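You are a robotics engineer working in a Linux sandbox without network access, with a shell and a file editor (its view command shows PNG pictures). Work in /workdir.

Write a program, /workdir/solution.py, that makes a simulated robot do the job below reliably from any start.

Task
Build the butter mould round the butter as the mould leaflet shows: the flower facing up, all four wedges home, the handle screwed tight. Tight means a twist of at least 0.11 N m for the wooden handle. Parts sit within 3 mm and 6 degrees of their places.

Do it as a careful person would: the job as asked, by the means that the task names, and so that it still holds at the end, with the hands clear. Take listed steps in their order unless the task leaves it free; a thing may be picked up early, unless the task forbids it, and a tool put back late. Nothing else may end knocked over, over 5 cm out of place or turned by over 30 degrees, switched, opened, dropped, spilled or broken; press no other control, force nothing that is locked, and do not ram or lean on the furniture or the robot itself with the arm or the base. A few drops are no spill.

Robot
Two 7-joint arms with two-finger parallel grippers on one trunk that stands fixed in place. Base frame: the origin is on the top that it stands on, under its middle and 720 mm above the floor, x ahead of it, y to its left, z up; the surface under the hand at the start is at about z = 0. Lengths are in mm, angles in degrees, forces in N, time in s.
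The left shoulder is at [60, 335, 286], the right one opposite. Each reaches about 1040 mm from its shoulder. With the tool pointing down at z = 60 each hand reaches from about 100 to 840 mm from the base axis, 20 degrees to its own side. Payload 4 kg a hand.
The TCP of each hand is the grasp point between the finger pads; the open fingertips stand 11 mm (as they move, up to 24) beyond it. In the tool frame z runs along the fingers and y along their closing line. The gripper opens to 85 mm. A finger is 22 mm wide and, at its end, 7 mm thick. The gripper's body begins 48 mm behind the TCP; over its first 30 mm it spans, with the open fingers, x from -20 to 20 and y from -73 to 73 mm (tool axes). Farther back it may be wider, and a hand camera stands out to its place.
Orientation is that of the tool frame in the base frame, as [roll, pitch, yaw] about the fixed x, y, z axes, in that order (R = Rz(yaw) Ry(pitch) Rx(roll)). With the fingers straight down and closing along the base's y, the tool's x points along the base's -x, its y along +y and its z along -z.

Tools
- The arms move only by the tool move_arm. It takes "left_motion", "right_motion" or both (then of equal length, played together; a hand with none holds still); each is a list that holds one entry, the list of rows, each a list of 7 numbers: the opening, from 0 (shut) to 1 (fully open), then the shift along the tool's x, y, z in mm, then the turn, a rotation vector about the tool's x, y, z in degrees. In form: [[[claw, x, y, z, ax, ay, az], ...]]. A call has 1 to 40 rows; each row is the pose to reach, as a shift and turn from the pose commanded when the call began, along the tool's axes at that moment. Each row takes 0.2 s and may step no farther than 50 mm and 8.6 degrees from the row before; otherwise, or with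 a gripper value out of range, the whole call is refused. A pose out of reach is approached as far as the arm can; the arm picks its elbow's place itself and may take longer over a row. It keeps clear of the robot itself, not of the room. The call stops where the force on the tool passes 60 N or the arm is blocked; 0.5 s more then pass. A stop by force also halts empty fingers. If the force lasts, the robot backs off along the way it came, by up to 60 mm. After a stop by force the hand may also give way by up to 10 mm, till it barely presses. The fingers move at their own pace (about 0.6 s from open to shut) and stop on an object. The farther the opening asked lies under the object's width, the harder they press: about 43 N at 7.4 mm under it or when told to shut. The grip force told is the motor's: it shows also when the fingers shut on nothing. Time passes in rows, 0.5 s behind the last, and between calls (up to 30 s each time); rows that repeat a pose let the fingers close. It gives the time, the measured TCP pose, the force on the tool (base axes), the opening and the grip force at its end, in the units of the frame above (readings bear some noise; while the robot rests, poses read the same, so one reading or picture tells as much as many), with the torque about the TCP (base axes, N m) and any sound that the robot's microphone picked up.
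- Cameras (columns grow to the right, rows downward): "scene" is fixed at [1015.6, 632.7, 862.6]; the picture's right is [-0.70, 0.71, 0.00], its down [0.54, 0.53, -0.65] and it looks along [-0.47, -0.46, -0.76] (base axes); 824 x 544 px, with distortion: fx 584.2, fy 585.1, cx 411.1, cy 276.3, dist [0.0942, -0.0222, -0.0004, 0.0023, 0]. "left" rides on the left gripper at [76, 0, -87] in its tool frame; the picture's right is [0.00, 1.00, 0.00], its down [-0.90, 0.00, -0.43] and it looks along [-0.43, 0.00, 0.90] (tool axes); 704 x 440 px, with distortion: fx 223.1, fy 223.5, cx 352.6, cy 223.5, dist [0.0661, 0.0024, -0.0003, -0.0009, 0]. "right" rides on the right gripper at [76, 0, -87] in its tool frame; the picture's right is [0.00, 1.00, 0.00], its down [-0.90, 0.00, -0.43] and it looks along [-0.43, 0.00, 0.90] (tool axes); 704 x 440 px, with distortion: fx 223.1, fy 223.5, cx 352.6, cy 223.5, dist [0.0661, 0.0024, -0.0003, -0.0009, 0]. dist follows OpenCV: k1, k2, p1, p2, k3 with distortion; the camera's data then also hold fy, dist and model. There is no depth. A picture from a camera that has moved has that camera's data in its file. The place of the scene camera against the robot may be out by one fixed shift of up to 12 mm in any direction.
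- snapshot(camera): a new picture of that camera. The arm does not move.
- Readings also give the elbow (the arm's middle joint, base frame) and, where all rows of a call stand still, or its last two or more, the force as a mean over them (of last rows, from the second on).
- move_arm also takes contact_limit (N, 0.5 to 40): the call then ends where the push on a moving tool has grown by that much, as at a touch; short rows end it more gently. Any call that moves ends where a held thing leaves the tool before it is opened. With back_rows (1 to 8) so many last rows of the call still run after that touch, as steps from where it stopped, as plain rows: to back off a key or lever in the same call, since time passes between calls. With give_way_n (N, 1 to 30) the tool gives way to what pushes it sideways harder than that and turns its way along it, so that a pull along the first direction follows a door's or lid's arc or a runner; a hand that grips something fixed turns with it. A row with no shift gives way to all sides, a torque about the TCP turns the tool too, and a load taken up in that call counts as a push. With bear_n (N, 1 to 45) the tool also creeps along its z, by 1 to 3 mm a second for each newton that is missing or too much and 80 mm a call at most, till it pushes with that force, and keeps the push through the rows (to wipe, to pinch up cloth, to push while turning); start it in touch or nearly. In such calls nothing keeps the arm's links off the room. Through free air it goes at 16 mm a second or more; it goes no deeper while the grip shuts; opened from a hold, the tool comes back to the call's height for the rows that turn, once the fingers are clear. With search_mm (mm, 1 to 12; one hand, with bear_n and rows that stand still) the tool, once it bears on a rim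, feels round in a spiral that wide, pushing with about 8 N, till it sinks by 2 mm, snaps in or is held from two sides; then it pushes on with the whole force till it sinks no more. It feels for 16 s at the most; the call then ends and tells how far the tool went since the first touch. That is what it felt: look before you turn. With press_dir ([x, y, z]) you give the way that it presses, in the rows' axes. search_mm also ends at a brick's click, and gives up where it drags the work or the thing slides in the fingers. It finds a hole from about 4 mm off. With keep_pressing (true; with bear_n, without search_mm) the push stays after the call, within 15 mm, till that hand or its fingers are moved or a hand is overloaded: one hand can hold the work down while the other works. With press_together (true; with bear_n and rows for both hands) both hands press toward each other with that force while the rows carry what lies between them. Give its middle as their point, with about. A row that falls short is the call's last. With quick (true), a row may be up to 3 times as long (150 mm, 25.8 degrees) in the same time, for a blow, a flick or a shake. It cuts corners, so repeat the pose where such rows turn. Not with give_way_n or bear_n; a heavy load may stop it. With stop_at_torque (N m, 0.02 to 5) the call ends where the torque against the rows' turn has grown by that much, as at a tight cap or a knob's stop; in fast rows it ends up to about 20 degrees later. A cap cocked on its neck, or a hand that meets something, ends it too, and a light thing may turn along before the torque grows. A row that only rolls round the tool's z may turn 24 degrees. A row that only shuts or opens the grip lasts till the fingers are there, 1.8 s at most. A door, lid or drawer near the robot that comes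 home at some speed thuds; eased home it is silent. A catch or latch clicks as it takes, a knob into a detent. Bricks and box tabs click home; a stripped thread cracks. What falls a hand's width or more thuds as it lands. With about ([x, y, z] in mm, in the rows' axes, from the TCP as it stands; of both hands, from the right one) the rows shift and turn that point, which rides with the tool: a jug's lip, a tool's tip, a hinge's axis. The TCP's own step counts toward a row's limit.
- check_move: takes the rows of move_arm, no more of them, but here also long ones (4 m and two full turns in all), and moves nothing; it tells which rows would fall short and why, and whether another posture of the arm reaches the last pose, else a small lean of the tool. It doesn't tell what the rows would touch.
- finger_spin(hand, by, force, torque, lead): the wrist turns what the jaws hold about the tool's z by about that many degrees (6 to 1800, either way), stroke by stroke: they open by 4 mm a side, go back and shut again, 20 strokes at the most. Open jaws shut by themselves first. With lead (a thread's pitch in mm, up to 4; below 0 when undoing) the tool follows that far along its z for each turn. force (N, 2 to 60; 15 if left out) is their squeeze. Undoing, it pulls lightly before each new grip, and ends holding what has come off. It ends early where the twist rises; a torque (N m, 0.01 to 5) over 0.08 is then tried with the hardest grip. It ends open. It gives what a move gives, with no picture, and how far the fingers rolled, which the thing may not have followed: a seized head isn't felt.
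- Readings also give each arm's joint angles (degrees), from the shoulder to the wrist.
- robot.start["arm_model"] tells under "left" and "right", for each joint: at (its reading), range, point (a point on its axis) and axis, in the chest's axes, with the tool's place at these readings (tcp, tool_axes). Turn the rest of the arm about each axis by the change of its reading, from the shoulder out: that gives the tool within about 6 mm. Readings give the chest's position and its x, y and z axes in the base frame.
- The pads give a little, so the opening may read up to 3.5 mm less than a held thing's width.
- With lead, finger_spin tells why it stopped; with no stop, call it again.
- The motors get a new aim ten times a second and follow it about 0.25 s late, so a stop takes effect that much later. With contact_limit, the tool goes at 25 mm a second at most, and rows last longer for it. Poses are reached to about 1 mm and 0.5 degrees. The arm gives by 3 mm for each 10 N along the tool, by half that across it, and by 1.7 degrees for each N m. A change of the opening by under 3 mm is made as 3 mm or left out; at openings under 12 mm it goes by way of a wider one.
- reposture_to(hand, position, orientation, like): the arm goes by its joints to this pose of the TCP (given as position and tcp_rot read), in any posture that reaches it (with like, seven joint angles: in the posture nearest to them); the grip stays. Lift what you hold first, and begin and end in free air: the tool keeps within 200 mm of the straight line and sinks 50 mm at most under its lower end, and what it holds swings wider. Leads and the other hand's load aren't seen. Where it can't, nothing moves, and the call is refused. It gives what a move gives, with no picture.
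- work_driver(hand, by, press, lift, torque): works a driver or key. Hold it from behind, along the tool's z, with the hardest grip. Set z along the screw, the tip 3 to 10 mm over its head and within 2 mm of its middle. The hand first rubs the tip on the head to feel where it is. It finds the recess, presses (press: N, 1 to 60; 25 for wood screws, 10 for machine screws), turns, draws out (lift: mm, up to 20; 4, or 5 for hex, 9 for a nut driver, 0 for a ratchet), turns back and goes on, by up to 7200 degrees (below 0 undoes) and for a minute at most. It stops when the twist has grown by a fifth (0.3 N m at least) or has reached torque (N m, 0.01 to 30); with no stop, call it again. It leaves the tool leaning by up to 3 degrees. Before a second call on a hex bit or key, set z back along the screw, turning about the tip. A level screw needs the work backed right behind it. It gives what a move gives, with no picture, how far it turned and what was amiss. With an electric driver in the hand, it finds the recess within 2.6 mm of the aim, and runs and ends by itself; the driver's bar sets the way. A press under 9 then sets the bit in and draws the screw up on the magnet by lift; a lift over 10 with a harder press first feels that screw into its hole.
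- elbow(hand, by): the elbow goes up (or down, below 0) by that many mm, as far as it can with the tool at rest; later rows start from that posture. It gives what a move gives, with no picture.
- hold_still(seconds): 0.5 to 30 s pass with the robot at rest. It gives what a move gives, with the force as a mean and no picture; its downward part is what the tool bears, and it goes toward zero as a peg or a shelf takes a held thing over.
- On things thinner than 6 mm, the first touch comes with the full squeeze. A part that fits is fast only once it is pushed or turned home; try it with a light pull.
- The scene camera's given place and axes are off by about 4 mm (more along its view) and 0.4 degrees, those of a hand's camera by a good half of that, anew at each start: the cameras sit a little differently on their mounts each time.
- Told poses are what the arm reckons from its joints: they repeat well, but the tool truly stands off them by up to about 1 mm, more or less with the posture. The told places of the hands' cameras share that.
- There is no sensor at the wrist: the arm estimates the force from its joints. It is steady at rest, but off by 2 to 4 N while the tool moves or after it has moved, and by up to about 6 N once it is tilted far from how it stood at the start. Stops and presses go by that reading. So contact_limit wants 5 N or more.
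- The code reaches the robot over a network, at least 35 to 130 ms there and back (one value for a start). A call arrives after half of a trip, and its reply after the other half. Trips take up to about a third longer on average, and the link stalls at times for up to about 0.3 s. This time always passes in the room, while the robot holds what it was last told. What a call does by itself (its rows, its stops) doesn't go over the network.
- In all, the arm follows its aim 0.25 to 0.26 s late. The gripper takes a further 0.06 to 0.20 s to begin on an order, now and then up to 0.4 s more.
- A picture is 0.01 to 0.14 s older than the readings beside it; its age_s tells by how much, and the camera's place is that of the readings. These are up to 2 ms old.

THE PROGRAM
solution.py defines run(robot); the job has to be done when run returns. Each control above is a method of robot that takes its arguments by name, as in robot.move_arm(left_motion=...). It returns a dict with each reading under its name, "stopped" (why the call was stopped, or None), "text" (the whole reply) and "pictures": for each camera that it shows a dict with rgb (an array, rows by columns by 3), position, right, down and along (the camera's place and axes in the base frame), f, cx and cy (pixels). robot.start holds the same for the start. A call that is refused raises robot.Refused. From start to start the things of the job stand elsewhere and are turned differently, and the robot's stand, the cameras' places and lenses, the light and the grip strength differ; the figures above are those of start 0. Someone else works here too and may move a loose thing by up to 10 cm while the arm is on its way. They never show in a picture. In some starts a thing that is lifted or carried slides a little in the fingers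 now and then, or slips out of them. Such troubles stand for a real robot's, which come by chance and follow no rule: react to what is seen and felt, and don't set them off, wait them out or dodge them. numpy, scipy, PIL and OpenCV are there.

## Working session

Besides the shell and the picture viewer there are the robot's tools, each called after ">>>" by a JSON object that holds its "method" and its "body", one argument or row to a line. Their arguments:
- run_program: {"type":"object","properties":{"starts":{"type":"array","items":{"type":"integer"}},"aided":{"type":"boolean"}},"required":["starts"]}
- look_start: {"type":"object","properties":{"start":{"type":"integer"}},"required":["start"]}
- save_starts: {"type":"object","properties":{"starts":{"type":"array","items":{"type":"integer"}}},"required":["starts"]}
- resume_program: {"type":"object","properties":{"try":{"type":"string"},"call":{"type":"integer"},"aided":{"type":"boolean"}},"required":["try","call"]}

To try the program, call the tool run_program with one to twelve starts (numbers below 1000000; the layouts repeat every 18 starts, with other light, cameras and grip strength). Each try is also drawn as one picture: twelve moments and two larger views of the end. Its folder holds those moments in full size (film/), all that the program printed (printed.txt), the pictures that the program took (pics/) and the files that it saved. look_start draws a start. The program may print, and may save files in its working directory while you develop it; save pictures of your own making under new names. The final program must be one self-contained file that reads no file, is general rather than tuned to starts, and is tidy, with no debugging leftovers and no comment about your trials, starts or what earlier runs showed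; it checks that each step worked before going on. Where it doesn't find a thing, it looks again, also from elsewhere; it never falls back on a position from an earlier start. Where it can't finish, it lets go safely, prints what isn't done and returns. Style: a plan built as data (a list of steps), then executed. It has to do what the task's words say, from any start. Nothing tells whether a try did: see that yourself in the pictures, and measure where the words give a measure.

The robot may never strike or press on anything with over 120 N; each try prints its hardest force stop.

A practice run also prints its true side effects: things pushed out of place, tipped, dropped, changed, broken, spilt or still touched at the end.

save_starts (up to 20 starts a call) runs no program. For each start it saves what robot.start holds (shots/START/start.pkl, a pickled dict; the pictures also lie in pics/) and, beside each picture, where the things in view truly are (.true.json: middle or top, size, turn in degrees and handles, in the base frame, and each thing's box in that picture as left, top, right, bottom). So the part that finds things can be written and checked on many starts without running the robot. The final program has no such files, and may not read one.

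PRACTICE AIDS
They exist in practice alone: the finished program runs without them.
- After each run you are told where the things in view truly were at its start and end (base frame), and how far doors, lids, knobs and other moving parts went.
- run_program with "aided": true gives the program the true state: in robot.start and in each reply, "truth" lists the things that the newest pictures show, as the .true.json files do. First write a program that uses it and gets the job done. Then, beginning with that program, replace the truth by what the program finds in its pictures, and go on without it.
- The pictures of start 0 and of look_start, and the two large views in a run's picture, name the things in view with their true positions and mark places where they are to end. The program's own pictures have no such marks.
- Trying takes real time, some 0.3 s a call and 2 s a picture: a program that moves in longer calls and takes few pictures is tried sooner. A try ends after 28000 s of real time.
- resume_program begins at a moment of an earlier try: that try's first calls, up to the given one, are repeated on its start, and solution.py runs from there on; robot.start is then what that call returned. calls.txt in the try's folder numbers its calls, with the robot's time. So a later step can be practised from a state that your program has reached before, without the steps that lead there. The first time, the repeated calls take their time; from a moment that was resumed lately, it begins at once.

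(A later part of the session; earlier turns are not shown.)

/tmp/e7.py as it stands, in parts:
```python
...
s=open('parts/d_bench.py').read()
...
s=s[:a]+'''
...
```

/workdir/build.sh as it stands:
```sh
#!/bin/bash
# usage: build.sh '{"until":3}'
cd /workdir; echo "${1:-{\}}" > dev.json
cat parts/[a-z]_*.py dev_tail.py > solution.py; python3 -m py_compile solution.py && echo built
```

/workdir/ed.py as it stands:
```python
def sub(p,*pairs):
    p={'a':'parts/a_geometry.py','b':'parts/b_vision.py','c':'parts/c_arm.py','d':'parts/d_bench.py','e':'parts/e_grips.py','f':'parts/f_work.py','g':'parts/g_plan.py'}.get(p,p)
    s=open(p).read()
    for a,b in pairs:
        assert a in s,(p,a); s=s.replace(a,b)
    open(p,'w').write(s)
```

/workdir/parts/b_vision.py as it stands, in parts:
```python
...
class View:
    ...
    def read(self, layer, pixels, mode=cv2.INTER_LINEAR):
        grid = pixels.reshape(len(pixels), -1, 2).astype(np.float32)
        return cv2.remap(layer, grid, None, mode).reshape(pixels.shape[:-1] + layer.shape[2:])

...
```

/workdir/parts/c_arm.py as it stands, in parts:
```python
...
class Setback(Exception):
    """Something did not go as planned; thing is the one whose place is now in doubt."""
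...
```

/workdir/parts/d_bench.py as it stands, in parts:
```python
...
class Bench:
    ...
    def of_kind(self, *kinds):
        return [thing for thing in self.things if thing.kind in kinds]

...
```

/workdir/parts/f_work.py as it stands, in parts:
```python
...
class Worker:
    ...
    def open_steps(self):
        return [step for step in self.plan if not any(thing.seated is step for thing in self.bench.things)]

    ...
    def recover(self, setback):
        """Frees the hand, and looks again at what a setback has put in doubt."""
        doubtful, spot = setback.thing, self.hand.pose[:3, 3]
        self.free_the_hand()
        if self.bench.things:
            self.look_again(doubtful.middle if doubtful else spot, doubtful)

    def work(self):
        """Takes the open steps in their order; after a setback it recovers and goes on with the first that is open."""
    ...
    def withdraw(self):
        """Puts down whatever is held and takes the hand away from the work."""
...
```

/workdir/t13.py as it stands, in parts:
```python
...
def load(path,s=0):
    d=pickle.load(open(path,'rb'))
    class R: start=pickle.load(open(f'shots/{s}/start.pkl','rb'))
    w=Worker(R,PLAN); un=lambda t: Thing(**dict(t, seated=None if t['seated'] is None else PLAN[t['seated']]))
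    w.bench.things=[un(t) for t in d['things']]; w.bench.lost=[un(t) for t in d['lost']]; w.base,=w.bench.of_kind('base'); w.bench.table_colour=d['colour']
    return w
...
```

>>> {"method": "run_program", "body": {
  "starts": [200,201,202,203,204,205]
}}

```text
start 200: the program ran to its end; ended at 652 s after 327 calls; force stops 0; side effects: none; picture: runs/042_start200/film.png
truly, at the start (base frame, mm): mould end middle [484.0, -45.0, 46.0], turned 173.0 degrees; mould side middle [603.0, -60.0, 43.0], turned 83.0 degrees; mould end middle [424.0, -38.0, 46.0], turned 173.0 degrees; mould side middle [543.0, -53.0, 43.0], turned 83.0 degrees; locking wedge middle [624.0, 405.0, 47.0], turned 92.0 degrees; locking wedge middle [622.0, 451.0, 47.0], turned 92.0 degrees; locking wedge middle [620.0, 497.0, 47.0], turned 92.0 degrees; locking wedge middle [618.0, 543.0, 47.0], turned 92.0 degrees; flower plate middle [468.0, 369.0, 18.0], turned 156.0 degrees; cold butter block middle [524.0, 470.0, 29.0], turned -178.0 degrees; mould lid middle [521.0, 555.0, 32.0], turned -178.0 degrees; wooden handle middle [702.0, 346.0, 17.0], turned 3.0 degrees; mould wall board middle [519.0, -49.0, 5.0], turned 83.0 degrees; mould leaflet middle [263.0, 224.0, 133.0], turned 88.0 degrees; bottled plums jar middle [565.0, 920.0, 283.0], turned -12.0 degrees; mould base middle [500.0, 200.0, 15.0], turned 90.0 degrees
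truly, at the end (base frame, mm): mould end middle [500.0, 260.0, 60.0], turned -90.0 degrees; mould side middle [536.0, 199.0, 63.0], turned 90.0 degrees; mould end middle [499.0, 140.0, 60.0], turned -90.0 degrees; mould side middle [463.0, 200.0, 63.0], turned 90.0 degrees; locking wedge middle [551.0, 260.0, 80.0], turned 89.0 degrees; locking wedge middle [550.0, 140.0, 80.0], turned 89.0 degrees; locking wedge middle [449.0, 260.0, 80.0], turned 89.0 degrees; locking wedge middle [449.0, 140.0, 80.0], turned 89.0 degrees; mould lid middle [499.0, 200.0, 105.0], turned 89.0 degrees; wooden handle middle [499.0, 200.0, 140.0], turned -75.0 degrees; butter board middle [516.0, 470.0, 21.0], turned 92.0 degrees; mould leaflet middle [263.0, 224.0, 133.0], turned 88.0 degrees; mould base middle [500.0, 200.0, 15.0], turned 90.0 degrees
The mould is built.

start 201: the program ran to its end; ended at 651 s after 319 calls; force stops 0; side effects: none; picture: runs/042_start201/film.png
truly, at the start (base frame, mm): mould end middle [480.0, -72.0, 46.0], turned 178.0 degrees; mould side middle [600.0, -77.0, 43.0], turned 88.0 degrees; mould end middle [420.0, -70.0, 46.0], turned 178.0 degrees; mould side middle [540.0, -74.0, 43.0], turned 88.0 degrees; locking wedge middle [611.0, 395.0, 47.0], turned 91.0 degrees; locking wedge middle [610.0, 441.0, 47.0], turned 91.0 degrees; locking wedge middle [609.0, 487.0, 47.0], turned 91.0 degrees; locking wedge middle [608.0, 533.0, 47.0], turned 91.0 degrees; flower plate middle [443.0, 364.0, 18.0], turned -170.0 degrees; cold butter block middle [513.0, 461.0, 29.0], turned -179.0 degrees; mould lid middle [511.0, 546.0, 32.0], turned -179.0 degrees; wooden handle middle [647.0, 256.0, 17.0], turned 36.0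 degrees; mould leaflet middle [255.0, 209.0, 133.0], turned 92.0 degrees; butter board middle [505.0, 461.0, 21.0], turned 91.0 degrees; mould wall board middle [515.0, -73.0, 5.0], turned 88.0 degrees; mould base middle [500.0, 200.0, 15.0], turned 90.0 degrees
truly, at the end (base frame, mm): mould end middle [501.0, 260.0, 60.0], turned -90.0 degrees; mould side middle [536.0, 199.0, 63.0], turned 90.0 degrees; mould end middle [500.0, 140.0, 60.0], turned -90.0 degrees; mould side middle [464.0, 201.0, 63.0], turned 90.0 degrees; locking wedge middle [552.0, 260.0, 80.0], turned 89.0 degrees; locking wedge middle [551.0, 139.0, 80.0], turned 90.0 degrees; locking wedge middle [450.0, 260.0, 80.0], turned 90.0 degrees; locking wedge middle [449.0, 140.0, 80.0], turned 90.0 degrees; mould lid middle [501.0, 200.0, 105.0], turned 89.0 degrees; wooden handle middle [501.0, 200.0, 140.0], turned 92.0 degrees; butter board middle [505.0, 461.0, 21.0], turned 91.0 degrees; mould base middle [500.0, 200.0, 15.0], turned 90.0 degrees; mould leaflet middle [255.0, 209.0, 133.0], turned 92.0 degrees
The mould is built.

start 202: the program ran to its end; ended at 672 s after 326 calls; force stops 0; side effects: none; picture: runs/042_start202/film.png
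truly, at the start (base frame, mm): mould end middle [490.0, -57.0, 46.0], turned -178.0 degrees; mould side middle [610.0, -53.0, 43.0], turned 92.0 degrees; mould end middle [430.0, -58.0, 46.0], turned -178.0 degrees; mould side middle [550.0, -55.0, 43.0], turned 92.0 degrees; locking wedge middle [618.0, 389.0, 47.0], turned 90.0 degrees; locking wedge middle [618.0, 435.0, 47.0], turned 90.0 degrees; locking wedge middle [618.0, 481.0, 47.0], turned 90.0 degrees; locking wedge middle [618.0, 527.0, 47.0], turned 90.0 degrees; flower plate middle [415.0, 536.0, 18.0], turned 89.0 degrees; cold butter block middle [521.0, 458.0, 29.0], turned 180.0 degrees; mould lid middle [521.0, 543.0, 32.0], turned 180.0 degrees; wooden handle middle [522.0, 607.0, 17.0], turned -79.0 degrees; butter board middle [513.0, 458.0, 21.0], turned 90.0 degrees; mould wall board middle [525.0, -56.0, 5.0], turned 92.0 degrees; mould leaflet middle [263.0, 223.0, 133.0], turned 96.0 degrees; mould base middle [500.0, 200.0, 15.0], turned 90.0 degrees
truly, at the end (base frame, mm): mould end middle [501.0, 260.0, 60.0], turned -90.0 degrees; mould side middle [537.0, 200.0, 63.0], turned 90.0 degrees; mould end middle [501.0, 140.0, 60.0], turned -90.0 degrees; mould side middle [464.0, 201.0, 63.0], turned 90.0 degrees; locking wedge middle [552.0, 260.0, 80.0], turned 90.0 degrees; locking wedge middle [551.0, 139.0, 80.0], turned 90.0 degrees; locking wedge middle [450.0, 260.0, 80.0], turned 90.0 degrees; locking wedge middle [450.0, 140.0, 80.0], turned 90.0 degrees; flower plate middle [500.0, 200.0, 38.0], turned -90.0 degrees; mould lid middle [501.0, 201.0, 105.0], turned 89.0 degrees; wooden handle middle [501.0, 201.0, 140.0], turned -86.0 degrees; butter board middle [513.0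, 458.0, 21.0], turned 90.0 degrees; mould leaflet middle [263.0, 223.0, 133.0], turned 96.0 degrees; mould base middle [500.0, 200.0, 15.0], turned 90.0 degrees
The mould is built.

start 203: the program ran to its end; ended at 831 s after 424 calls; force stops 0; side effects: none; picture: runs/042_start203/film.png
truly, at the start (base frame, mm): mould end middle [474.0, -78.0, 46.0], turned -172.0 degrees; mould side middle [593.0, -61.0, 43.0], turned 98.0 degrees; mould end middle [415.0, -86.0, 46.0], turned -172.0 degrees; mould side middle [534.0, -69.0, 43.0], turned 98.0 degrees; locking wedge middle [622.0, 396.0, 47.0], turned 88.0 degrees; locking wedge middle [623.0, 442.0, 47.0], turned 88.0 degrees; locking wedge middle [625.0, 488.0, 47.0], turned 88.0 degrees; locking wedge middle [626.0, 534.0, 47.0], turned 88.0 degrees; flower plate middle [647.0, 300.0, 14.0], turned -104.0 degrees; cold butter block middle [527.0, 468.0, 29.0], turned 178.0 degrees; mould lid middle [530.0, 553.0, 32.0], turned 178.0 degrees; wooden handle middle [668.0, 434.0, 17.0], turned 40.0 degrees; butter board middle [519.0, 469.0, 21.0], turned 88.0 degrees; mould leaflet middle [254.0, 232.0, 133.0], turned 90.0 degrees; mould wall board middle [509.0, -73.0, 5.0], turned 98.0 degrees; mould base middle [500.0, 200.0, 15.0], turned 90.0 degrees
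truly, at the end (base frame, mm): mould end middle [500.0, 260.0, 60.0], turned -91.0 degrees; mould side middle [536.0, 199.0, 63.0], turned 89.0 degrees; mould end middle [499.0, 140.0, 60.0], turned -90.0 degrees; mould side middle [464.0, 200.0, 63.0], turned 90.0 degrees; locking wedge middle [551.0, 259.0, 80.0], turned 89.0 degrees; locking wedge middle [550.0, 140.0, 80.0], turned 90.0 degrees; locking wedge middle [450.0, 260.0, 80.0], turned 89.0 degrees; locking wedge middle [449.0, 141.0, 80.0], turned 89.0 degrees; mould lid middle [500.0, 199.0, 105.0], turned 89.0 degrees; wooden handle middle [500.0, 199.0, 140.0], turned -169.0 degrees; butter board middle [519.0, 469.0, 21.0], turned 88.0 degrees; mould leaflet middle [254.0, 232.0, 133.0], turned 90.0 degrees; mould base middle [500.0, 200.0, 15.0], turned 90.0 degrees
Setback: the plate has slipped.
Setback: the handle has slipped.
The mould is built.

start 204: the program ran to its end; ended at 911 s after 421 calls; force stops 0; side effects: none; picture: runs/042_start204/film.png
truly, at the start (base frame, mm): mould end middle [480.0, -69.0, 46.0], turned -179.0 degrees; mould side middle [600.0, -67.0, 43.0], turned 91.0 degrees; mould end middle [420.0, -70.0, 46.0], turned -179.0 degrees; mould side middle [540.0, -68.0, 43.0], turned 91.0 degrees; locking wedge middle [614.0, 396.0, 47.0], turned 90.0 degrees; locking wedge middle [614.0, 442.0, 47.0], turned 90.0 degrees; locking wedge middle [614.0, 488.0, 47.0], turned 90.0 degrees; locking wedge middle [614.0, 534.0, 47.0], turned 90.0 degrees; flower plate middle [543.0, 351.0, 18.0], turned -176.0 degrees; cold butter block middle [517.0, 465.0, 29.0], turned 180.0 degrees; mould lid middle [517.0, 550.0, 32.0], turned 180.0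 degrees; wooden handle middle [427.0, 352.0, 27.0], turned 143.0 degrees; butter board middle [509.0, 465.0, 21.0], turned 90.0 degrees; mould leaflet middle [261.0, 228.0, 133.0], turned 96.0 degrees; mould base middle [500.0, 200.0, 15.0], turned 90.0 degrees; mould wall board middle [515.0, -68.0, 5.0], turned 91.0 degrees
truly, at the end (base frame, mm): mould end middle [500.0, 260.0, 60.0], turned -90.0 degrees; mould side middle [536.0, 200.0, 63.0], turned 90.0 degrees; mould end middle [499.0, 140.0, 60.0], turned -90.0 degrees; mould side middle [464.0, 201.0, 63.0], turned 90.0 degrees; locking wedge middle [551.0, 259.0, 80.0], turned 89.0 degrees; locking wedge middle [550.0, 140.0, 80.0], turned 90.0 degrees; locking wedge middle [450.0, 260.0, 80.0], turned 90.0 degrees; locking wedge middle [449.0, 141.0, 80.0], turned 89.0 degrees; mould lid middle [500.0, 201.0, 105.0], turned 89.0 degrees; wooden handle middle [500.0, 201.0, 140.0], turned 35.0 degrees; butter board middle [509.0, 465.0, 21.0], turned 90.0 degrees; mould leaflet middle [261.0, 228.0, 133.0], turned 96.0 degrees; mould base middle [500.0, 200.0, 15.0], turned 90.0 degrees
Setback: the plate has slipped.
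Setback: the wedge has slipped.
The mould is built.

start 205: the program ran to its end; ended at 656 s after 328 calls; force stops 0; side effects: none; picture: runs/042_start205/film.png
truly, at the start (base frame, mm): mould end middle [476.0, -52.0, 46.0], turned -176.0 degrees; mould side middle [595.0, -43.0, 43.0], turned 94.0 degrees; mould end middle [416.0, -57.0, 46.0], turned -176.0 degrees; mould side middle [535.0, -48.0, 43.0], turned 94.0 degrees; locking wedge middle [597.0, 396.0, 47.0], turned 91.0 degrees; locking wedge middle [596.0, 442.0, 47.0], turned 91.0 degrees; locking wedge middle [595.0, 488.0, 47.0], turned 91.0 degrees; locking wedge middle [594.0, 534.0, 47.0], turned 91.0 degrees; flower plate middle [500.0, 378.0, 18.0], turned -179.0 degrees; cold butter block middle [498.0, 463.0, 29.0], turned -179.0 degrees; mould lid middle [497.0, 548.0, 32.0], turned -179.0 degrees; wooden handle middle [398.0, 600.0, 20.0], turned 86.0 degrees; butter board middle [490.0, 463.0, 21.0], turned 91.0 degrees; mould leaflet middle [242.0, 219.0, 133.0], turned 89.0 degrees; mould base middle [500.0, 200.0, 15.0], turned 90.0 degrees; mould wall board middle [511.0, -50.0, 5.0], turned 94.0 degrees
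truly, at the end (base frame, mm): mould end middle [501.0, 260.0, 60.0], turned -91.0 degrees; mould side middle [536.0, 199.0, 63.0], turned 90.0 degrees; mould end middle [500.0, 140.0, 60.0], turned -90.0 degrees; mould side middle [464.0, 201.0, 63.0], turned 90.0 degrees; locking wedge middle [552.0, 259.0, 80.0], turned 89.0 degrees; locking wedge middle [550.0, 139.0, 80.0], turned 89.0 degrees; locking wedge middle [450.0, 260.0, 80.0], turned 89.0 degrees; locking wedge middle [449.0, 140.0, 80.0], turned 89.0 degrees; mould lid middle [500.0, 200.0, 105.0], turned 89.0 degrees; wooden handle middle [500.0, 200.0, 140.0], turned -56.0 degrees; butter board middle [490.0, 463.0, 21.0], turned 91.0 degrees; mould base middle [500.0, 200.0, 15.0], turned 90.0 degrees; mould leaflet middle [242.0, 219.0, 133.0], turned 89.0 degrees
The mould is built.
```

```bash
cd /workdir; ls runs/042_start200 start0/pics; for d in runs/042_start20?; do grep -c finger_spin $d/calls.txt | tr '\n' ' '; done; echo; grep -n -i -E "spin" runs/042_start200/calls.txt | tail -2 | cut -c1-300; python3 - <<'E'
import json,glob,pickle
f=sorted(glob.glob('shots/0/**/*.true.json',recursive=True))[:1]
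print(f); print(open(f[0]).read()[:900])
fs=sorted(glob.glob('runs/039_start22/views/*.pkl'))
for x in fs[-3:]:
    t=pickle.load(open(x,'rb'))['truth']
    print(x,len(t))
t=pickle.load(open(fs[-1],'rb'))['truth']
seen=set()
for e in t[::-1]:
    k=json.dumps({a:b for a,b in e.items() if 'box' not in a})
    if k not in seen and 'wedge' in k: seen.add(k); print(k[:260])
E
```

```text
runs/042_start200:
calls.txt
film
film.png
pics
printed.txt
solution.py

start0/pics:
000_left.json
000_left.png
000_right.json
000_right.png
000_scene.json
000_scene.png
7 7 7 7 7 7 
306:306 589.3 s finger_spin
308:308 611.6 s finger_spin
['shots/0/pics/000_left.true.json']
{"time_s": 0.0, "things": [{"name": "mould end", "centre": [483.0, -60.0, 46.0], "size": [16.0, 134.0, 71.0], "yaw": 164.0, "tilt": 0, "foot_top_z": [10.0, 81.0], "box": [-40, 170, -2, 205]}, {"name": "mould side", "centre": [598.0, -92.0, 43.0], "size": [176.0, 16.0, 65.0], "yaw": 74.0, "tilt": 0, "foot_top_z": [10.0, 75.0], "box": [-40, 246, 68, 290]}, {"name": "mould end", "centre": [425.0, -43.0, 46.0], "size": [16.0, 134.0, 71.0], "yaw": 164.0, "tilt": 0, "foot_top_z": [10.0, 81.0], "box": [-42, 128, -22, 156]}, {"name": "mould side", "centre": [541.0, -76.0, 43.0], "size": [176.0, 16.0, 65.0], "yaw": 74.0, "tilt": 0, "foot_top_z": [10.0, 75.0], "box": [-39, 206, 59, 255]}, {"name": "locking wedge", "centre": [609.0, 394.0, 47.0], "size": [16.0, 10.0, 70.0], "yaw": 92.0, "tilt": 0, "foot_top_z": [12.0, 82.0], "box": [292, 255, 307, 275]}, {"name": "locking wedge", "centre": [607.0, 
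runs/039_start22/views/636.pkl 64
runs/039_start22/views/638.pkl 64
runs/039_start22/views/640.pkl 64
{"name": "locking wedge", "centre": [450.0, 141.0, 80.0], "size": [16.0, 10.0, 70.0], "yaw": 89.0, "tilt": 0, "foot_top_z": [45.0, 115.0]}
{"name": "locking wedge", "centre": [452.0, 261.0, 80.0], "size": [16.0, 10.0, 70.0], "yaw": 89.0, "tilt": 0, "foot_top_z": [45.0, 115.0]}
{"name": "locking wedge", "centre": [551.0, 140.0, 80.0], "size": [16.0, 10.0, 70.0], "yaw": 89.0, "tilt": 0, "foot_top_z": [45.0, 115.0]}
{"name": "locking wedge", "centre": [553.0, 259.0, 80.0], "size": [16.0, 10.0, 70.0], "yaw": 89.0, "tilt": 0, "foot_top_z": [45.0, 115.0]}
```

```bash
cd /workdir; grep -h -E "^#[0-9]+ t=[0-9.]+ fing" runs/0[1-4]*/log.txt | sed -E 's/.*j=\[[^]]*\] //; s/.*g=[0-9.-]+ (j7=[^ ]*)?//' | sed -E 's/[0-9.-]+/N/g' | sort | uniq -c | sort -rn | cut -c1-330 | head; grep -h -B1 -A12 "spun: the" runs/041_start23/log.txt | cut -c1-330 | head -8
```

```text
    121  fingers rolled: N strokes: N
     30 the twist at the wrist rose to the torque asked for fingers rolled: N strokes: N stopped: the twist at the wrist rose to the torque asked for
      4 the jaws are shut, and hold nothing fingers rolled: N strokes: N stopped: the jaws are shut, and hold nothing
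      4  the jaws are shut, and hold nothing fingers rolled: N strokes: N stopped: the jaws are shut, and hold nothing
      2 the twist at the wrist rose to the torque asked for hardest press of base, trunk or arm so far: N N stops so far: N fingers rolled: N strokes: N stopped: the twist at the wrist rose to the torque asked for
      2  hardest press of base, trunk or arm so far: N N stops so far: N fingers rolled: N strokes: N
      2   fingers rolled: N strokes: N
#516 t=1143.0 fing 0 {'hand': 'left' 'by': 155 'lead': 2 'torque': 0.16} p=[499.6 199.7 159.2] r=[-179.9 0.0 -36.8] F=[1.7 0.7 0.4] w=52.1 g=0.0 j7=14.3,20,sag=1,j=[9 30 -11 97 7 54] the twist at the wrist rose to the torque asked for fingers rolled: 119.0 strokes: 3 stopped: the twist at the wrist rose to the torque asked for
  spun: the twist at the wrist rose to the torque asked for [ 499.6  199.7  159.2 -179.9    0.   -36.8] 
#517 t=1144.1 move 1  p=[499.6 199.7 159.2] r=[-179.9 0.0 -36.8] F=[1.7 0.7 0.3] w=58.8 g=0.0 j7=14.3,20,sag=1,j=[9 30 -11 97 7 54] 
#518 t=1145.9 move 6  p=[499.5 199.7 204.5] r=[-179.8 0.0 -36.8] F=[1.3 0.4 -4.1] w=58.8 g=0.0 j7=15.1,20,sag=2,j=[9 26 -11 93 6 62] 
#519 t=1148.7 move 10  p=[561.7 200.9 132.6] r=[-179.8 0.0 0.1] F=[2.0 -0.3 0.4] w=0.0 g=17.7 j7=-15.5,-15,sag=-0,j=[14 38 -1 86 1 56] 
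#520 t=1152.1 move 14 {'contact_limit': 8} p=[555.0 200.3 108.2] r=[179.8 -0.1 0.1] F=[0.7 0.8 0.8] w=0.0 g=18.2 j7=-15.3,-15,sag=-0,j=[13 39 -2 89 1 52] 
#521 t=1154.2 move 7  p=[562.0 201.1 133.3] r=[179.7 -0.1 0.1] F=[1.4 -1.5 -0.6] w=0.0 g=18.2 j7=-15.0,-15,sag=-0,j=[13 38 -2 86 1 56] 
#522 t=1157.4 move 12  p=[438.1 199.6 133.5] r=[-179.9 0.4 0.1] F=[-0.5 -0.4 1.2] w=0.0 g=18.3 j7=-20.4,-20,sag=-0,j=[17 26 -3 110 2 45] 
```

```bash
cd /workdir; python3 - <<'E'
from ed import sub
sub('f',('''if "twist" in (hand.stopped or ""):''','''if "rose to the torque" in (hand.stopped or ""):'''))
E
python3 ev.py 038_start112 | tail -3 | cut -c1-200; cat > x4.py <<'E'
h=w.bench.of_kind('handle')[0]
print('extra: again', file=LOG)
w.recover(Setback('test', h))
w.work(); w.withdraw(); print('open', [s.name for s in w.open_steps()])
E
```

```text
[9 near right wedge @252] g 
[10 lid @270] g 
[11 handle @300] g g 
```

```bash
cd /workdir; ./build.sh '{"patience":12,"resume":"/workdir/runs/038_start112/state300.pkl","extra":"/workdir/x4.py"}'
```

```text
built
```

>>> {"method": "resume_program", "body": {
  "try": "038_start112",
  "call": 300
}}

```text
start 112: the program ran to its end; ended at 810 s after 116 calls; force stops 0; side effects: none; picture: runs/043_start112/film.png
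truly, at the start (base frame, mm): mould end middle [490.0, -57.0, 46.0], turned -178.0 degrees; mould side middle [610.0, -53.0, 43.0], turned 92.0 degrees; mould end middle [430.0, -58.0, 46.0], turned -178.0 degrees; mould side middle [550.0, -55.0, 43.0], turned 92.0 degrees; locking wedge middle [618.0, 389.0, 47.0], turned 90.0 degrees; locking wedge middle [618.0, 435.0, 47.0], turned 90.0 degrees; locking wedge middle [618.0, 481.0, 47.0], turned 90.0 degrees; locking wedge middle [618.0, 527.0, 47.0], turned 90.0 degrees; flower plate middle [415.0, 536.0, 18.0], turned 89.0 degrees; cold butter block middle [521.0, 458.0, 29.0], turned 180.0 degrees; mould lid middle [521.0, 543.0, 32.0], turned 180.0 degrees; wooden handle middle [522.0, 607.0, 17.0], turned -79.0 degrees; mould leaflet middle [263.0, 223.0, 133.0], turned 96.0 degrees; mould wall board middle [525.0, -56.0, 5.0], turned 92.0 degrees; butter board middle [513.0, 458.0, 21.0], turned 90.0 degrees; mould base middle [500.0, 200.0, 15.0], turned 90.0 degrees
truly, at the end (base frame, mm): mould end middle [501.0, 260.0, 60.0], turned -90.0 degrees; mould side middle [537.0, 200.0, 63.0], turned 89.0 degrees; mould end middle [500.0, 140.0, 60.0], turned -90.0 degrees; mould side middle [464.0, 200.0, 63.0], turned 90.0 degrees; locking wedge middle [551.0, 260.0, 80.0], turned 89.0 degrees; locking wedge middle [551.0, 140.0, 80.0], turned 90.0 degrees; locking wedge middle [450.0, 260.0, 80.0], turned 89.0 degrees; locking wedge middle [449.0, 141.0, 80.0], turned 89.0 degrees; mould lid middle [500.0, 200.0, 105.0], turned 89.0 degrees; wooden handle middle [500.0, 200.0, 140.0], turned -88.0 degrees; butter board middle [513.0, 458.0, 21.0], turned 90.0 degrees; mould leaflet middle [263.0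, 223.0, 133.0], turned 96.0 degrees; mould base middle [500.0, 200.0, 15.0], turned 90.0 degrees
The mould is built.
open []
cpu 17 calls 416
```

```bash
cd /workdir; grep -v -E "look$|review:|^#.* move" runs/043_start112/log.txt | sed -E 's/j7=[^ ]* [^]]*\]//' | cut -c1-240 | tail -32
```

```text
  base:host: lid[501.34 199.54  83.85   0.06   0.03 -89.94] q=0.69 l=69 n=111 [501.26 199.56  83.8    0.08   0.02 -89.97] [-0.02 -0.08 -0.05  0.02 -0.01 -0.03]  fit#6
  held: handle[500.14 199.65 131.13   0.04   0.19   0.11] q=0.69 l=69 n=75 [499.79 199.76 131.37   0.12   0.2    0.12] 0.70 [-0.38 -0.09 -0.23  0.17 -0.05 -0.28]  fit#7
  base: base[500.81 199.93  -0.1    0.04  -0.06   0.22] q=0.72 l=72 n=589 [500.35 199.83  -0.18   0.05  -0.06   0.22]  fit#8
  base:host: lid[500.8  199.44  83.72   0.08   0.03 -89.97] q=0.74 l=74 n=84 [500.65 199.41  83.68   0.07   0.03 -89.94] [ 0.04 -0.15 -0.04 -0.01  0.    0.03]  fit#9
  down: [ 0.09  0.02  5.54 -0.13 -0.14 -0.09] 
#339 t=554.9 fing 0 {'hand': 'left' 'by': 155 'lead': 2 'torque': 0.16} p=[500.3 200.8 164.5] r=[180.0 0.1 -95.1] F=[0.1 -2.6 1.1] w=51.6 g=0.1   fingers rolled: 155.0 strokes: 2
  spun: None [ 500.3  200.8  164.5 -180.     0.1  -95.1] 
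#341 t=568.8 fing 0 {'hand': 'left' 'by': 155 'lead': 2 'torque': 0.16} p=[500.7 200.0 163.0] r=[-179.9 0.0 -95.0] F=[2.4 -0.7 -0.7] w=51.6 g=0.2   fingers rolled: 155.0 strokes: 2
  spun: None [ 500.7  200.   163.  -179.9    0.   -95. ] 
#343 t=582.7 fing 0 {'hand': 'left' 'by': 155 'lead': 2 'torque': 0.16} p=[500.3 199.9 163.1] r=[-180.0 0.1 -94.9] F=[1.4 -1.7 -0.6] w=51.6 g=0.1   fingers rolled: 155.0 strokes: 2
  spun: None [ 500.3  199.9  163.1 -180.     0.1  -94.9] 
#345 t=596.7 fing 0 {'hand': 'left' 'by': 155 'lead': 2 'torque': 0.16} p=[500.6 198.5 161.4] r=[-180.0 0.1 -94.8] F=[-1.2 -0.3 -0.3] w=51.6 g=0.2   fingers rolled: 155.0 strokes: 2
  spun: None [ 500.6  198.5  161.4 -180.     0.1  -94.8] 
#347 t=610.6 fing 0 {'hand': 'left' 'by': 155 'lead': 2 'torque': 0.16} p=[500.4 199.5 160.9] r=[179.9 -0.2 -95.2] F=[-1.4 -1.2 1.0] w=51.6 g=0.0   fingers rolled: 155.0 strokes: 2
  spun: None [500.4 199.5 160.9 179.9  -0.2 -95.2] 
#349 t=624.5 fing 0 {'hand': 'left' 'by': 155 'lead': 2 'torque': 0.16} p=[500.6 199.4 159.8] r=[-179.9 0.1 -95.0] F=[-0.1 0.1 -0.4] w=51.6 g=0.0   fingers rolled: 155.0 strokes: 2
  spun: None [ 500.6  199.4  159.8 -179.9    0.1  -95. ] 
#351 t=646.7 fing 0 {'hand': 'left' 'by': 155 'lead': 2 'torque': 0.16} p=[499.8 200.2 159.8] r=[179.9 0.3 -35.9] F=[-0.4 -0.3 -0.2] w=51.6 g=0.1  the twist at the wrist rose to the torque asked for fingers rolled: 119.0 strokes: 3 stopped:
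  spun: the twist at the wrist rose to the torque asked for [499.8 200.2 159.8 179.9   0.3 -35.9] 
  base: base[500.35 199.83  -0.18   0.05  -0.06   0.22] q=0.69 l=69 n=558 [499.95 200.41   0.03   0.03  -0.07  -0.31]  fit#10
  confirm: handle[500.62 199.38 113.82   0.05  -0.06   0.22] q=0.61 l=61 n=52 [500.52 199.96 114.05  -0.3   -0.36  -0.28] [ 0.32 -0.04  0.02 -0.33 -0.29  0.03]  fit#11
extra: again
  SETBACK test (resume at call 371) cpu 7
  suspect: handle[500.23 200.25 114.13   0.01   0.03   4.44] q=0.72 l=67 n=137 [500.54 200.62 114.28  -0.    -0.     4.84]  fit#12
  found: handle[500.54 200.62 114.28  -0.    -0.     0.  ] q=0.72 l=67 n=137 [500.54 200.62 114.28  -0.    -0.     4.84] 
  hunted#382 6s, lost: []
=== step 11 handle (resume at call 389) cpu 15
#394 t=750.6 fing 0 {'hand': 'left' 'by': -155 'lead': -2} p=[500.3 200.2 160.5] r=[179.8 0.0 58.7] F=[0.6 -1.9 -0.6] w=51.6 g=0.2   fingers rolled: -155.0 strokes: 3
#397 t=770.0 fing 0 {'hand': 'left' 'by': 155 'lead': 2 'torque': 0.16} p=[499.7 199.9 158.2] r=[179.9 0.2 -36.5] F=[0.6 -1.3 1.8] w=51.6 g=0.0  the twist at the wrist rose to the torque asked for fingers rolled: 119.0 strokes: 3 stopped: t
  spun: the twist at the wrist rose to the torque asked for [499.7 199.9 158.2 179.9   0.2 -36.5] 
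  base: base[500.29 199.71   0.03   0.03  -0.07   0.13] q=0.70 l=70 n=559 [500.15 200.57  -0.03   0.02  -0.06  -0.11]  fit#13
  confirm: handle[500.54 199.3  114.03   0.03  -0.07   0.13] q=0.58 l=58 n=53 [500.86 199.7  114.12  -0.16  -0.35  -0.18] [ 0.45 -0.48  0.15 -0.18 -0.29 -0.08]  fit#14
```

```bash
cd /workdir; for f in runs/0[1-4]*/log.txt; do n=$(grep -c -E "^#[0-9]+ t=[0-9.]+ fing" $f); grep -h -E "^#[0-9]+ t=[0-9.]+ fing.*twist" $f | sed -E "s/.*'by': ([0-9]+).*'torque': ([0-9.]+).* p=\[[^ ]+ [^ ]+ ([0-9.]+)\] r=\[[^ ]+ [^ ]+ ([-0-9.]+)\].*rolled: ([0-9.]+) strokes: ([0-9]+).*/n$n by\1 z\3 yaw\4 r\5 s\6;/"; done | tr '\n' ' '
```

```text
n6 by1080 z161.3 yaw-125.6 r119.0 s3; n6 by90 z159.4 yaw-8.9 r2.0 s2; n6 by90 z159.3 yaw-15.2 r2.0 s2; n6 by90 z159.0 yaw-29.8 r9.0 s2; n6 by90 z158.5 yaw-66.7 r28.0 s2; n2 by1080 z161.5 yaw-126.9 r120.0 s3; n2 by1080 z158.6 yaw-124.9 r120.0 s3; n2 by1080 z162.2 yaw-126.3 r120.0 s3; n2 by1080 z161.8 yaw-123.8 r120.0 s3; n2 by1200 z161.4 yaw-124.7 r120.0 s3; n2 by1200 z159.9 yaw-125.6 r120.0 s3; n2 by1200 z161.4 yaw-126.2 r120.0 s3; n2 by1200 z161.0 yaw-127.6 r120.0 s3; n7 by155 z159.4 yaw-36.7 r119.0 s3; n7 by155 z159.6 yaw-37.4 r119.0 s3; n7 by155 z159.8 yaw-35.9 r119.0 s3; n7 by155 z159.0 yaw-36.1 r119.0 s3; n7 by155 z159.3 yaw-36.2 r119.0 s3; n7 by155 z155.8 yaw-36.1 r120.0 s3; n7 by155 z160.6 yaw-37.0 r119.0 s3; n7 by155 z160.3 yaw-36.8 r119.0 s3; n7 by155 z159.4 yaw-38.6 r119.0 s3; n7 by155 z159.4 yaw-36.0 r119.0 s3; n7 by155 z159.8 yaw-35.9 r119.0 s3; n7 by155 z159.0 yaw-36.6 r119.0 s3; n7 by155 z159.3 yaw-36.1 r119.0 s3; n7 by155 z158.7 yaw-38.0 r119.0 s3; n7 by155 z159.0 yaw-36.1 r119.0 s3; n7 by155 z160.1 yaw-36.1 r119.0 s3; n7 by155 z159.5 yaw-36.6 r124.0 s3; n7 by155 z159.1 yaw-36.9 r119.0 s3; n7 by155 z159.2 yaw-36.8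 r119.0 s3; n9 by155 z159.8 yaw-35.9 r119.0 s3; n9 by155 z158.2 yaw-36.5 r119.0 s3; 
```

```bash
cd /workdir; ./build.sh '{"patience":14,"draws":4,"pick":5,"seed":3,"share":[0.0,0.9]}'
```

```text
built
```

>>> {"method": "run_program", "body": {
  "starts": [24,25,26,27,28,29],
  "aided": true
}}

```text
start 24: the program ran to its end; ended at 1744 s after 755 calls; force stops 0; side effects: none; picture: runs/044_start24/film.png
truly, at the start (base frame, mm): mould end middle [480.0, -69.0, 46.0], turned -179.0 degrees; mould side middle [600.0, -67.0, 43.0], turned 91.0 degrees; mould end middle [420.0, -70.0, 46.0], turned -179.0 degrees; mould side middle [540.0, -68.0, 43.0], turned 91.0 degrees; locking wedge middle [614.0, 396.0, 47.0], turned 90.0 degrees; locking wedge middle [614.0, 442.0, 47.0], turned 90.0 degrees; locking wedge middle [614.0, 488.0, 47.0], turned 90.0 degrees; locking wedge middle [614.0, 534.0, 47.0], turned 90.0 degrees; flower plate middle [543.0, 351.0, 18.0], turned -176.0 degrees; cold butter block middle [517.0, 465.0, 29.0], turned 180.0 degrees; mould lid middle [517.0, 550.0, 32.0], turned 180.0 degrees; wooden handle middle [427.0, 352.0, 27.0], turned 143.0 degrees; butter board middle [509.0, 465.0, 21.0], turned 90.0 degrees; mould leaflet middle [261.0, 228.0, 133.0], turned 96.0 degrees; mould wall board middle [515.0, -68.0, 5.0], turned 91.0 degrees; mould base middle [500.0, 200.0, 15.0], turned 90.0 degrees
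truly, at the end (base frame, mm): mould end middle [500.0, 260.0, 60.0], turned -90.0 degrees; mould side middle [537.0, 201.0, 63.0], turned 90.0 degrees; mould end middle [501.0, 140.0, 60.0], turned -90.0 degrees; mould side middle [464.0, 199.0, 63.0], turned 90.0 degrees; locking wedge middle [551.0, 260.0, 80.0], turned 90.0 degrees; locking wedge middle [551.0, 140.0, 80.0], turned 90.0 degrees; locking wedge middle [450.0, 259.0, 80.0], turned 90.0 degrees; locking wedge middle [451.0, 139.0, 80.0], turned 90.0 degrees; mould lid middle [502.0, 200.0, 105.0], turned 90.0 degrees; wooden handle middle [542.0, 568.0, 36.0], turned -178.0 degrees; butter board middle [509.0, 465.0, 21.0], turned 90.0 degrees; mould leaflet middle [262.0, 229.0, 133.0], turned 96.0 degrees; mould base middle [500.0, 200.0, 15.0], turned 90.0 degrees
drops [1, 2, 5, 6, 9]
Setback: the end has slipped.
Setback: the plate has slipped.
Setback: the side has slipped.
Setback: the side has slipped.
Setback: the wedge has slipped.
Setback: the wedge has slipped.
Setback: the lid has slipped.
Setback: the handle has slipped.
Setback: the handle has not been found.
Setback: the handle has not been found.
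Setback: the handle has not been found.
Setback: the handle has not been found.
Setback: the handle has not been found.
Setback: the handle has not been found.
Setback: the handle has not been found.
cpu 1210 calls 755

start 25: the program ran to its end; ended at 1117 s after 545 calls; force stops 0; side effects: none; picture: runs/044_start25/film.png
truly, at the start (base frame, mm): mould end middle [476.0, -52.0, 46.0], turned -176.0 degrees; mould side middle [595.0, -43.0, 43.0], turned 94.0 degrees; mould end middle [416.0, -57.0, 46.0], turned -176.0 degrees; mould side middle [535.0, -48.0, 43.0], turned 94.0 degrees; locking wedge middle [597.0, 396.0, 47.0], turned 91.0 degrees; locking wedge middle [596.0, 442.0, 47.0], turned 91.0 degrees; locking wedge middle [595.0, 488.0, 47.0], turned 91.0 degrees; locking wedge middle [594.0, 534.0, 47.0], turned 91.0 degrees; flower plate middle [500.0, 378.0, 18.0], turned -179.0 degrees; cold butter block middle [498.0, 463.0, 29.0], turned -179.0 degrees; mould lid middle [497.0, 548.0, 32.0], turned -179.0 degrees; wooden handle middle [398.0, 600.0, 20.0], turned 86.0 degrees; butter board middle [490.0, 463.0, 21.0], turned 91.0 degrees; mould base middle [500.0, 200.0, 15.0], turned 90.0 degrees; mould leaflet middle [242.0, 219.0, 133.0], turned 89.0 degrees; mould wall board middle [511.0, -50.0, 5.0], turned 94.0 degrees
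truly, at the end (base frame, mm): mould end middle [501.0, 260.0, 60.0], turned -91.0 degrees; mould side middle [536.0, 199.0, 63.0], turned 90.0 degrees; mould end middle [500.0, 140.0, 60.0], turned -90.0 degrees; mould side middle [464.0, 201.0, 63.0], turned 90.0 degrees; locking wedge middle [551.0, 259.0, 80.0], turned 89.0 degrees; locking wedge middle [550.0, 140.0, 80.0], turned 90.0 degrees; locking wedge middle [450.0, 260.0, 80.0], turned -90.0 degrees; locking wedge middle [449.0, 141.0, 80.0], turned 89.0 degrees; flower plate middle [500.0, 200.0, 38.0], turned 90.0 degrees; mould lid middle [500.0, 200.0, 105.0], turned 89.0 degrees; wooden handle middle [500.0, 200.0, 140.0], turned -71.0 degrees; butter board middle [490.0, 463.0, 21.0], turned 91.0 degrees; mould base middle [500.0, 200.0, 15.0], turned 90.0 degrees; mould leaflet middle [242.0, 219.0, 133.0], turned 89.0 degrees
drops [0, 1, 8, 10, 11]
Setback: the end has slipped.
Setback: the end has slipped.
Setback: the wedge has slipped.
Setback: the lid has slipped.
Setback: the handle has slipped.
The mould is built.
cpu 167 calls 545

start 26: the program ran to its end; ended at 1162 s after 606 calls; force stops 0; side effects: none; picture: runs/044_start26/film.png
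truly, at the start (base frame, mm): mould end middle [482.0, -50.0, 46.0], turned 164.0 degrees; mould side middle [597.0, -84.0, 43.0], turned 74.0 degrees; mould end middle [424.0, -33.0, 46.0], turned 164.0 degrees; mould side middle [539.0, -67.0, 43.0], turned 74.0 degrees; locking wedge middle [600.0, 383.0, 47.0], turned 91.0 degrees; locking wedge middle [600.0, 429.0, 47.0], turned 91.0 degrees; locking wedge middle [599.0, 475.0, 47.0], turned 91.0 degrees; locking wedge middle [599.0, 521.0, 47.0], turned 91.0 degrees; flower plate middle [659.0, 303.0, 8.0], turned 62.0 degrees; cold butter block middle [503.0, 451.0, 29.0], turned -179.0 degrees; mould lid middle [502.0, 536.0, 32.0], turned -179.0 degrees; wooden handle middle [673.0, 557.0, 17.0], turned -48.0 degrees; butter board middle [495.0, 451.0, 21.0], turned 91.0 degrees; mould wall board middle [515.0, -60.0, 5.0], turned 74.0 degrees; bottled plums jar middle [564.0, 920.0, 283.0], turned -12.0 degrees; mould base middle [500.0, 200.0, 15.0], turned 90.0 degrees
truly, at the end (base frame, mm): mould end middle [499.0, 140.0, 60.0], turned -90.0 degrees; mould side middle [535.0, 199.0, 63.0], turned 90.0 degrees; mould end middle [500.0, 260.0, 60.0], turned -90.0 degrees; mould side middle [463.0, 200.0, 63.0], turned 90.0 degrees; locking wedge middle [550.0, 260.0, 80.0], turned 89.0 degrees; locking wedge middle [550.0, 140.0, 80.0], turned 90.0 degrees; locking wedge middle [449.0, 260.0, 80.0], turned 90.0 degrees; locking wedge middle [448.0, 141.0, 80.0], turned 89.0 degrees; mould lid middle [499.0, 200.0, 105.0], turned 89.0 degrees; wooden handle middle [499.0, 200.0, 140.0], turned 68.0 degrees; butter board middle [495.0, 451.0, 21.0], turned 91.0 degrees; mould base middle [500.0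, 200.0, 15.0], turned 90.0 degrees; mould leaflet middle [246.0, 215.0, 133.0], turned 89.0 degrees
drops [0, 1, 2, 7, 11]
Setback: the end has slipped.
Setback: the end has slipped.
Setback: the plate is not where it was.
Setback: the plate has slipped.
Setback: the wedge has slipped.
Setback: the handle has slipped.
The mould is built.
cpu 165 calls 606

start 27: the program ran to its end; ended at 1059 s after 514 calls; force stops 0; side effects: none; picture: runs/044_start27/film.png
truly, at the start (base frame, mm): mould end middle [484.0, -70.0, 46.0], turned -166.0 degrees; mould side middle [601.0, -41.0, 43.0], turned 104.0 degrees; mould end middle [426.0, -84.0, 46.0], turned -166.0 degrees; mould side middle [542.0, -55.0, 43.0], turned 104.0 degrees; locking wedge middle [622.0, 409.0, 47.0], turned 94.0 degrees; locking wedge middle [619.0, 454.0, 47.0], turned 94.0 degrees; locking wedge middle [616.0, 500.0, 47.0], turned 94.0 degrees; locking wedge middle [613.0, 546.0, 47.0], turned 94.0 degrees; flower plate middle [527.0, 386.0, 18.0], turned -176.0 degrees; cold butter block middle [521.0, 471.0, 29.0], turned -176.0 degrees; mould lid middle [515.0, 555.0, 32.0], turned -176.0 degrees; wooden handle middle [287.0, 588.0, 17.0], turned 135.0 degrees; butter board middle [513.0, 470.0, 21.0], turned 94.0 degrees; mould leaflet middle [255.0, 223.0, 133.0], turned 90.0 degrees; mould wall board middle [518.0, -61.0, 5.0], turned 104.0 degrees; mould base middle [500.0, 200.0, 15.0], turned 90.0 degrees
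truly, at the end (base frame, mm): mould end middle [501.0, 260.0, 60.0], turned -90.0 degrees; mould side middle [536.0, 200.0, 63.0], turned 90.0 degrees; mould end middle [500.0, 140.0, 60.0], turned -90.0 degrees; mould side middle [464.0, 201.0, 63.0], turned 90.0 degrees; locking wedge middle [551.0, 259.0, 80.0], turned 89.0 degrees; locking wedge middle [551.0, 139.0, 80.0], turned 90.0 degrees; locking wedge middle [450.0, 260.0, 80.0], turned 90.0 degrees; locking wedge middle [449.0, 140.0, 80.0], turned 90.0 degrees; mould lid middle [500.0, 199.0, 105.0], turned -91.0 degrees; wooden handle middle [500.0, 199.0, 140.0], turned 69.0 degrees; butter board middle [513.0, 470.0, 21.0], turned 94.0 degrees; mould leaflet middle [255.0, 223.0, 133.0], turned 90.0 degrees; mould base middle [500.0, 200.0, 15.0], turned 90.0 degrees
drops [0, 1, 2, 5, 10]
Setback: the end has slipped.
Setback: the end has slipped.
Setback: the plate has slipped.
Setback: the side has slipped.
Setback: the lid has slipped.
The mould is built.
cpu 255 calls 514

start 28: the program ran to its end; ended at 1143 s after 559 calls; force stops 0; side effects: none; picture: runs/044_start28/film.png
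truly, at the start (base frame, mm): mould end middle [474.0, -64.0, 46.0], turned -174.0 degrees; mould side middle [593.0, -52.0, 43.0], turned 96.0 degrees; mould end middle [414.0, -70.0, 46.0], turned -174.0 degrees; mould side middle [533.0, -58.0, 43.0], turned 96.0 degrees; locking wedge middle [610.0, 409.0, 47.0], turned 95.0 degrees; locking wedge middle [606.0, 455.0, 47.0], turned 95.0 degrees; locking wedge middle [602.0, 501.0, 47.0], turned 95.0 degrees; locking wedge middle [597.0, 547.0, 47.0], turned 95.0 degrees; flower plate middle [664.0, 183.0, 8.0], turned 31.0 degrees; cold butter block middle [507.0, 469.0, 29.0], turned -175.0 degrees; mould lid middle [499.0, 554.0, 32.0], turned -175.0 degrees; wooden handle middle [288.0, 627.0, 17.0], turned -59.0 degrees; butter board middle [499.0, 469.0, 21.0], turned 95.0 degrees; mould wall board middle [508.0, -61.0, 5.0], turned 96.0 degrees; mould leaflet middle [246.0, 214.0, 133.0], turned 89.0 degrees; mould base middle [500.0, 200.0, 15.0], turned 90.0 degrees
truly, at the end (base frame, mm): mould end middle [500.0, 260.0, 60.0], turned -90.0 degrees; mould side middle [536.0, 199.0, 63.0], turned 90.0 degrees; mould end middle [500.0, 140.0, 60.0], turned -90.0 degrees; mould side middle [464.0, 201.0, 63.0], turned 90.0 degrees; locking wedge middle [551.0, 260.0, 80.0], turned 90.0 degrees; locking wedge middle [550.0, 140.0, 80.0], turned -90.0 degrees; locking wedge middle [450.0, 260.0, 80.0], turned 90.0 degrees; locking wedge middle [449.0, 140.0, 80.0], turned 89.0 degrees; mould lid middle [500.0, 200.0, 105.0], turned 89.0 degrees; wooden handle middle [500.0, 200.0, 140.0], turned -114.0 degrees; butter board middle [499.0, 469.0, 21.0], turned 95.0 degrees; mould base middle [500.0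, 200.0, 15.0], turned 90.0 degrees; mould leaflet middle [246.0, 214.0, 133.0], turned 89.0 degrees
drops [2, 3, 7, 8, 9]
Setback: the plate is not where it was.
Setback: the plate has slipped.
Setback: the butter has slipped.
Setback: the wedge has slipped.
Setback: the wedge has slipped.
Setback: the wedge has slipped.
The mould is built.
cpu 311 calls 559

start 29: the program ran to its end; ended at 1037 s after 568 calls; force stops 0; side effects: none; picture: runs/044_start29/film.png
truly, at the start (base frame, mm): mould end middle [484.0, -54.0, 46.0], turned 168.0 degrees; mould side middle [601.0, -80.0, 43.0], turned 78.0 degrees; mould end middle [425.0, -41.0, 46.0], turned 168.0 degrees; mould side middle [542.0, -67.0, 43.0], turned 78.0 degrees; locking wedge middle [605.0, 399.0, 47.0], turned 91.0 degrees; locking wedge middle [605.0, 445.0, 47.0], turned 91.0 degrees; locking wedge middle [604.0, 491.0, 47.0], turned 91.0 degrees; locking wedge middle [603.0, 537.0, 47.0], turned 91.0 degrees; flower plate middle [672.0, 229.0, 8.0], turned -134.0 degrees; cold butter block middle [507.0, 466.0, 29.0], turned -179.0 degrees; mould lid middle [506.0, 551.0, 32.0], turned -179.0 degrees; wooden handle middle [689.0, 378.0, 17.0], turned 61.0 degrees; butter board middle [499.0, 466.0, 21.0], turned 91.0 degrees; mould wall board middle [518.0, -62.0, 5.0], turned 78.0 degrees; mould leaflet middle [245.0, 224.0, 133.0], turned 89.0 degrees; mould base middle [500.0, 200.0, 15.0], turned 90.0 degrees
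truly, at the end (base frame, mm): mould end middle [500.0, 140.0, 60.0], turned -91.0 degrees; mould side middle [536.0, 199.0, 63.0], turned 89.0 degrees; mould end middle [501.0, 260.0, 60.0], turned -90.0 degrees; mould side middle [464.0, 200.0, 63.0], turned 90.0 degrees; locking wedge middle [552.0, 259.0, 80.0], turned 89.0 degrees; locking wedge middle [550.0, 139.0, 80.0], turned 89.0 degrees; locking wedge middle [450.0, 260.0, 80.0], turned 89.0 degrees; locking wedge middle [449.0, 140.0, 80.0], turned 89.0 degrees; mould lid middle [500.0, 199.0, 105.0], turned 89.0 degrees; wooden handle middle [500.0, 199.0, 140.0], turned 14.0 degrees; butter board middle [499.0, 466.0, 21.0], turned 91.0 degrees; mould base middle [500.0, 200.0, 15.0], turned 90.0 degrees; mould leaflet middle [245.0, 224.0, 133.0], turned 89.0 degrees
drops [0, 3, 9, 10, 11]
Setback: the end has slipped.
Setback: the butter has slipped.
Setback: the fingers missed the wedge.
Setback: the wedge has slipped.
Setback: the lid has slipped.
Setback: the handle has slipped.
The mould is built.
cpu 151 calls 568
```

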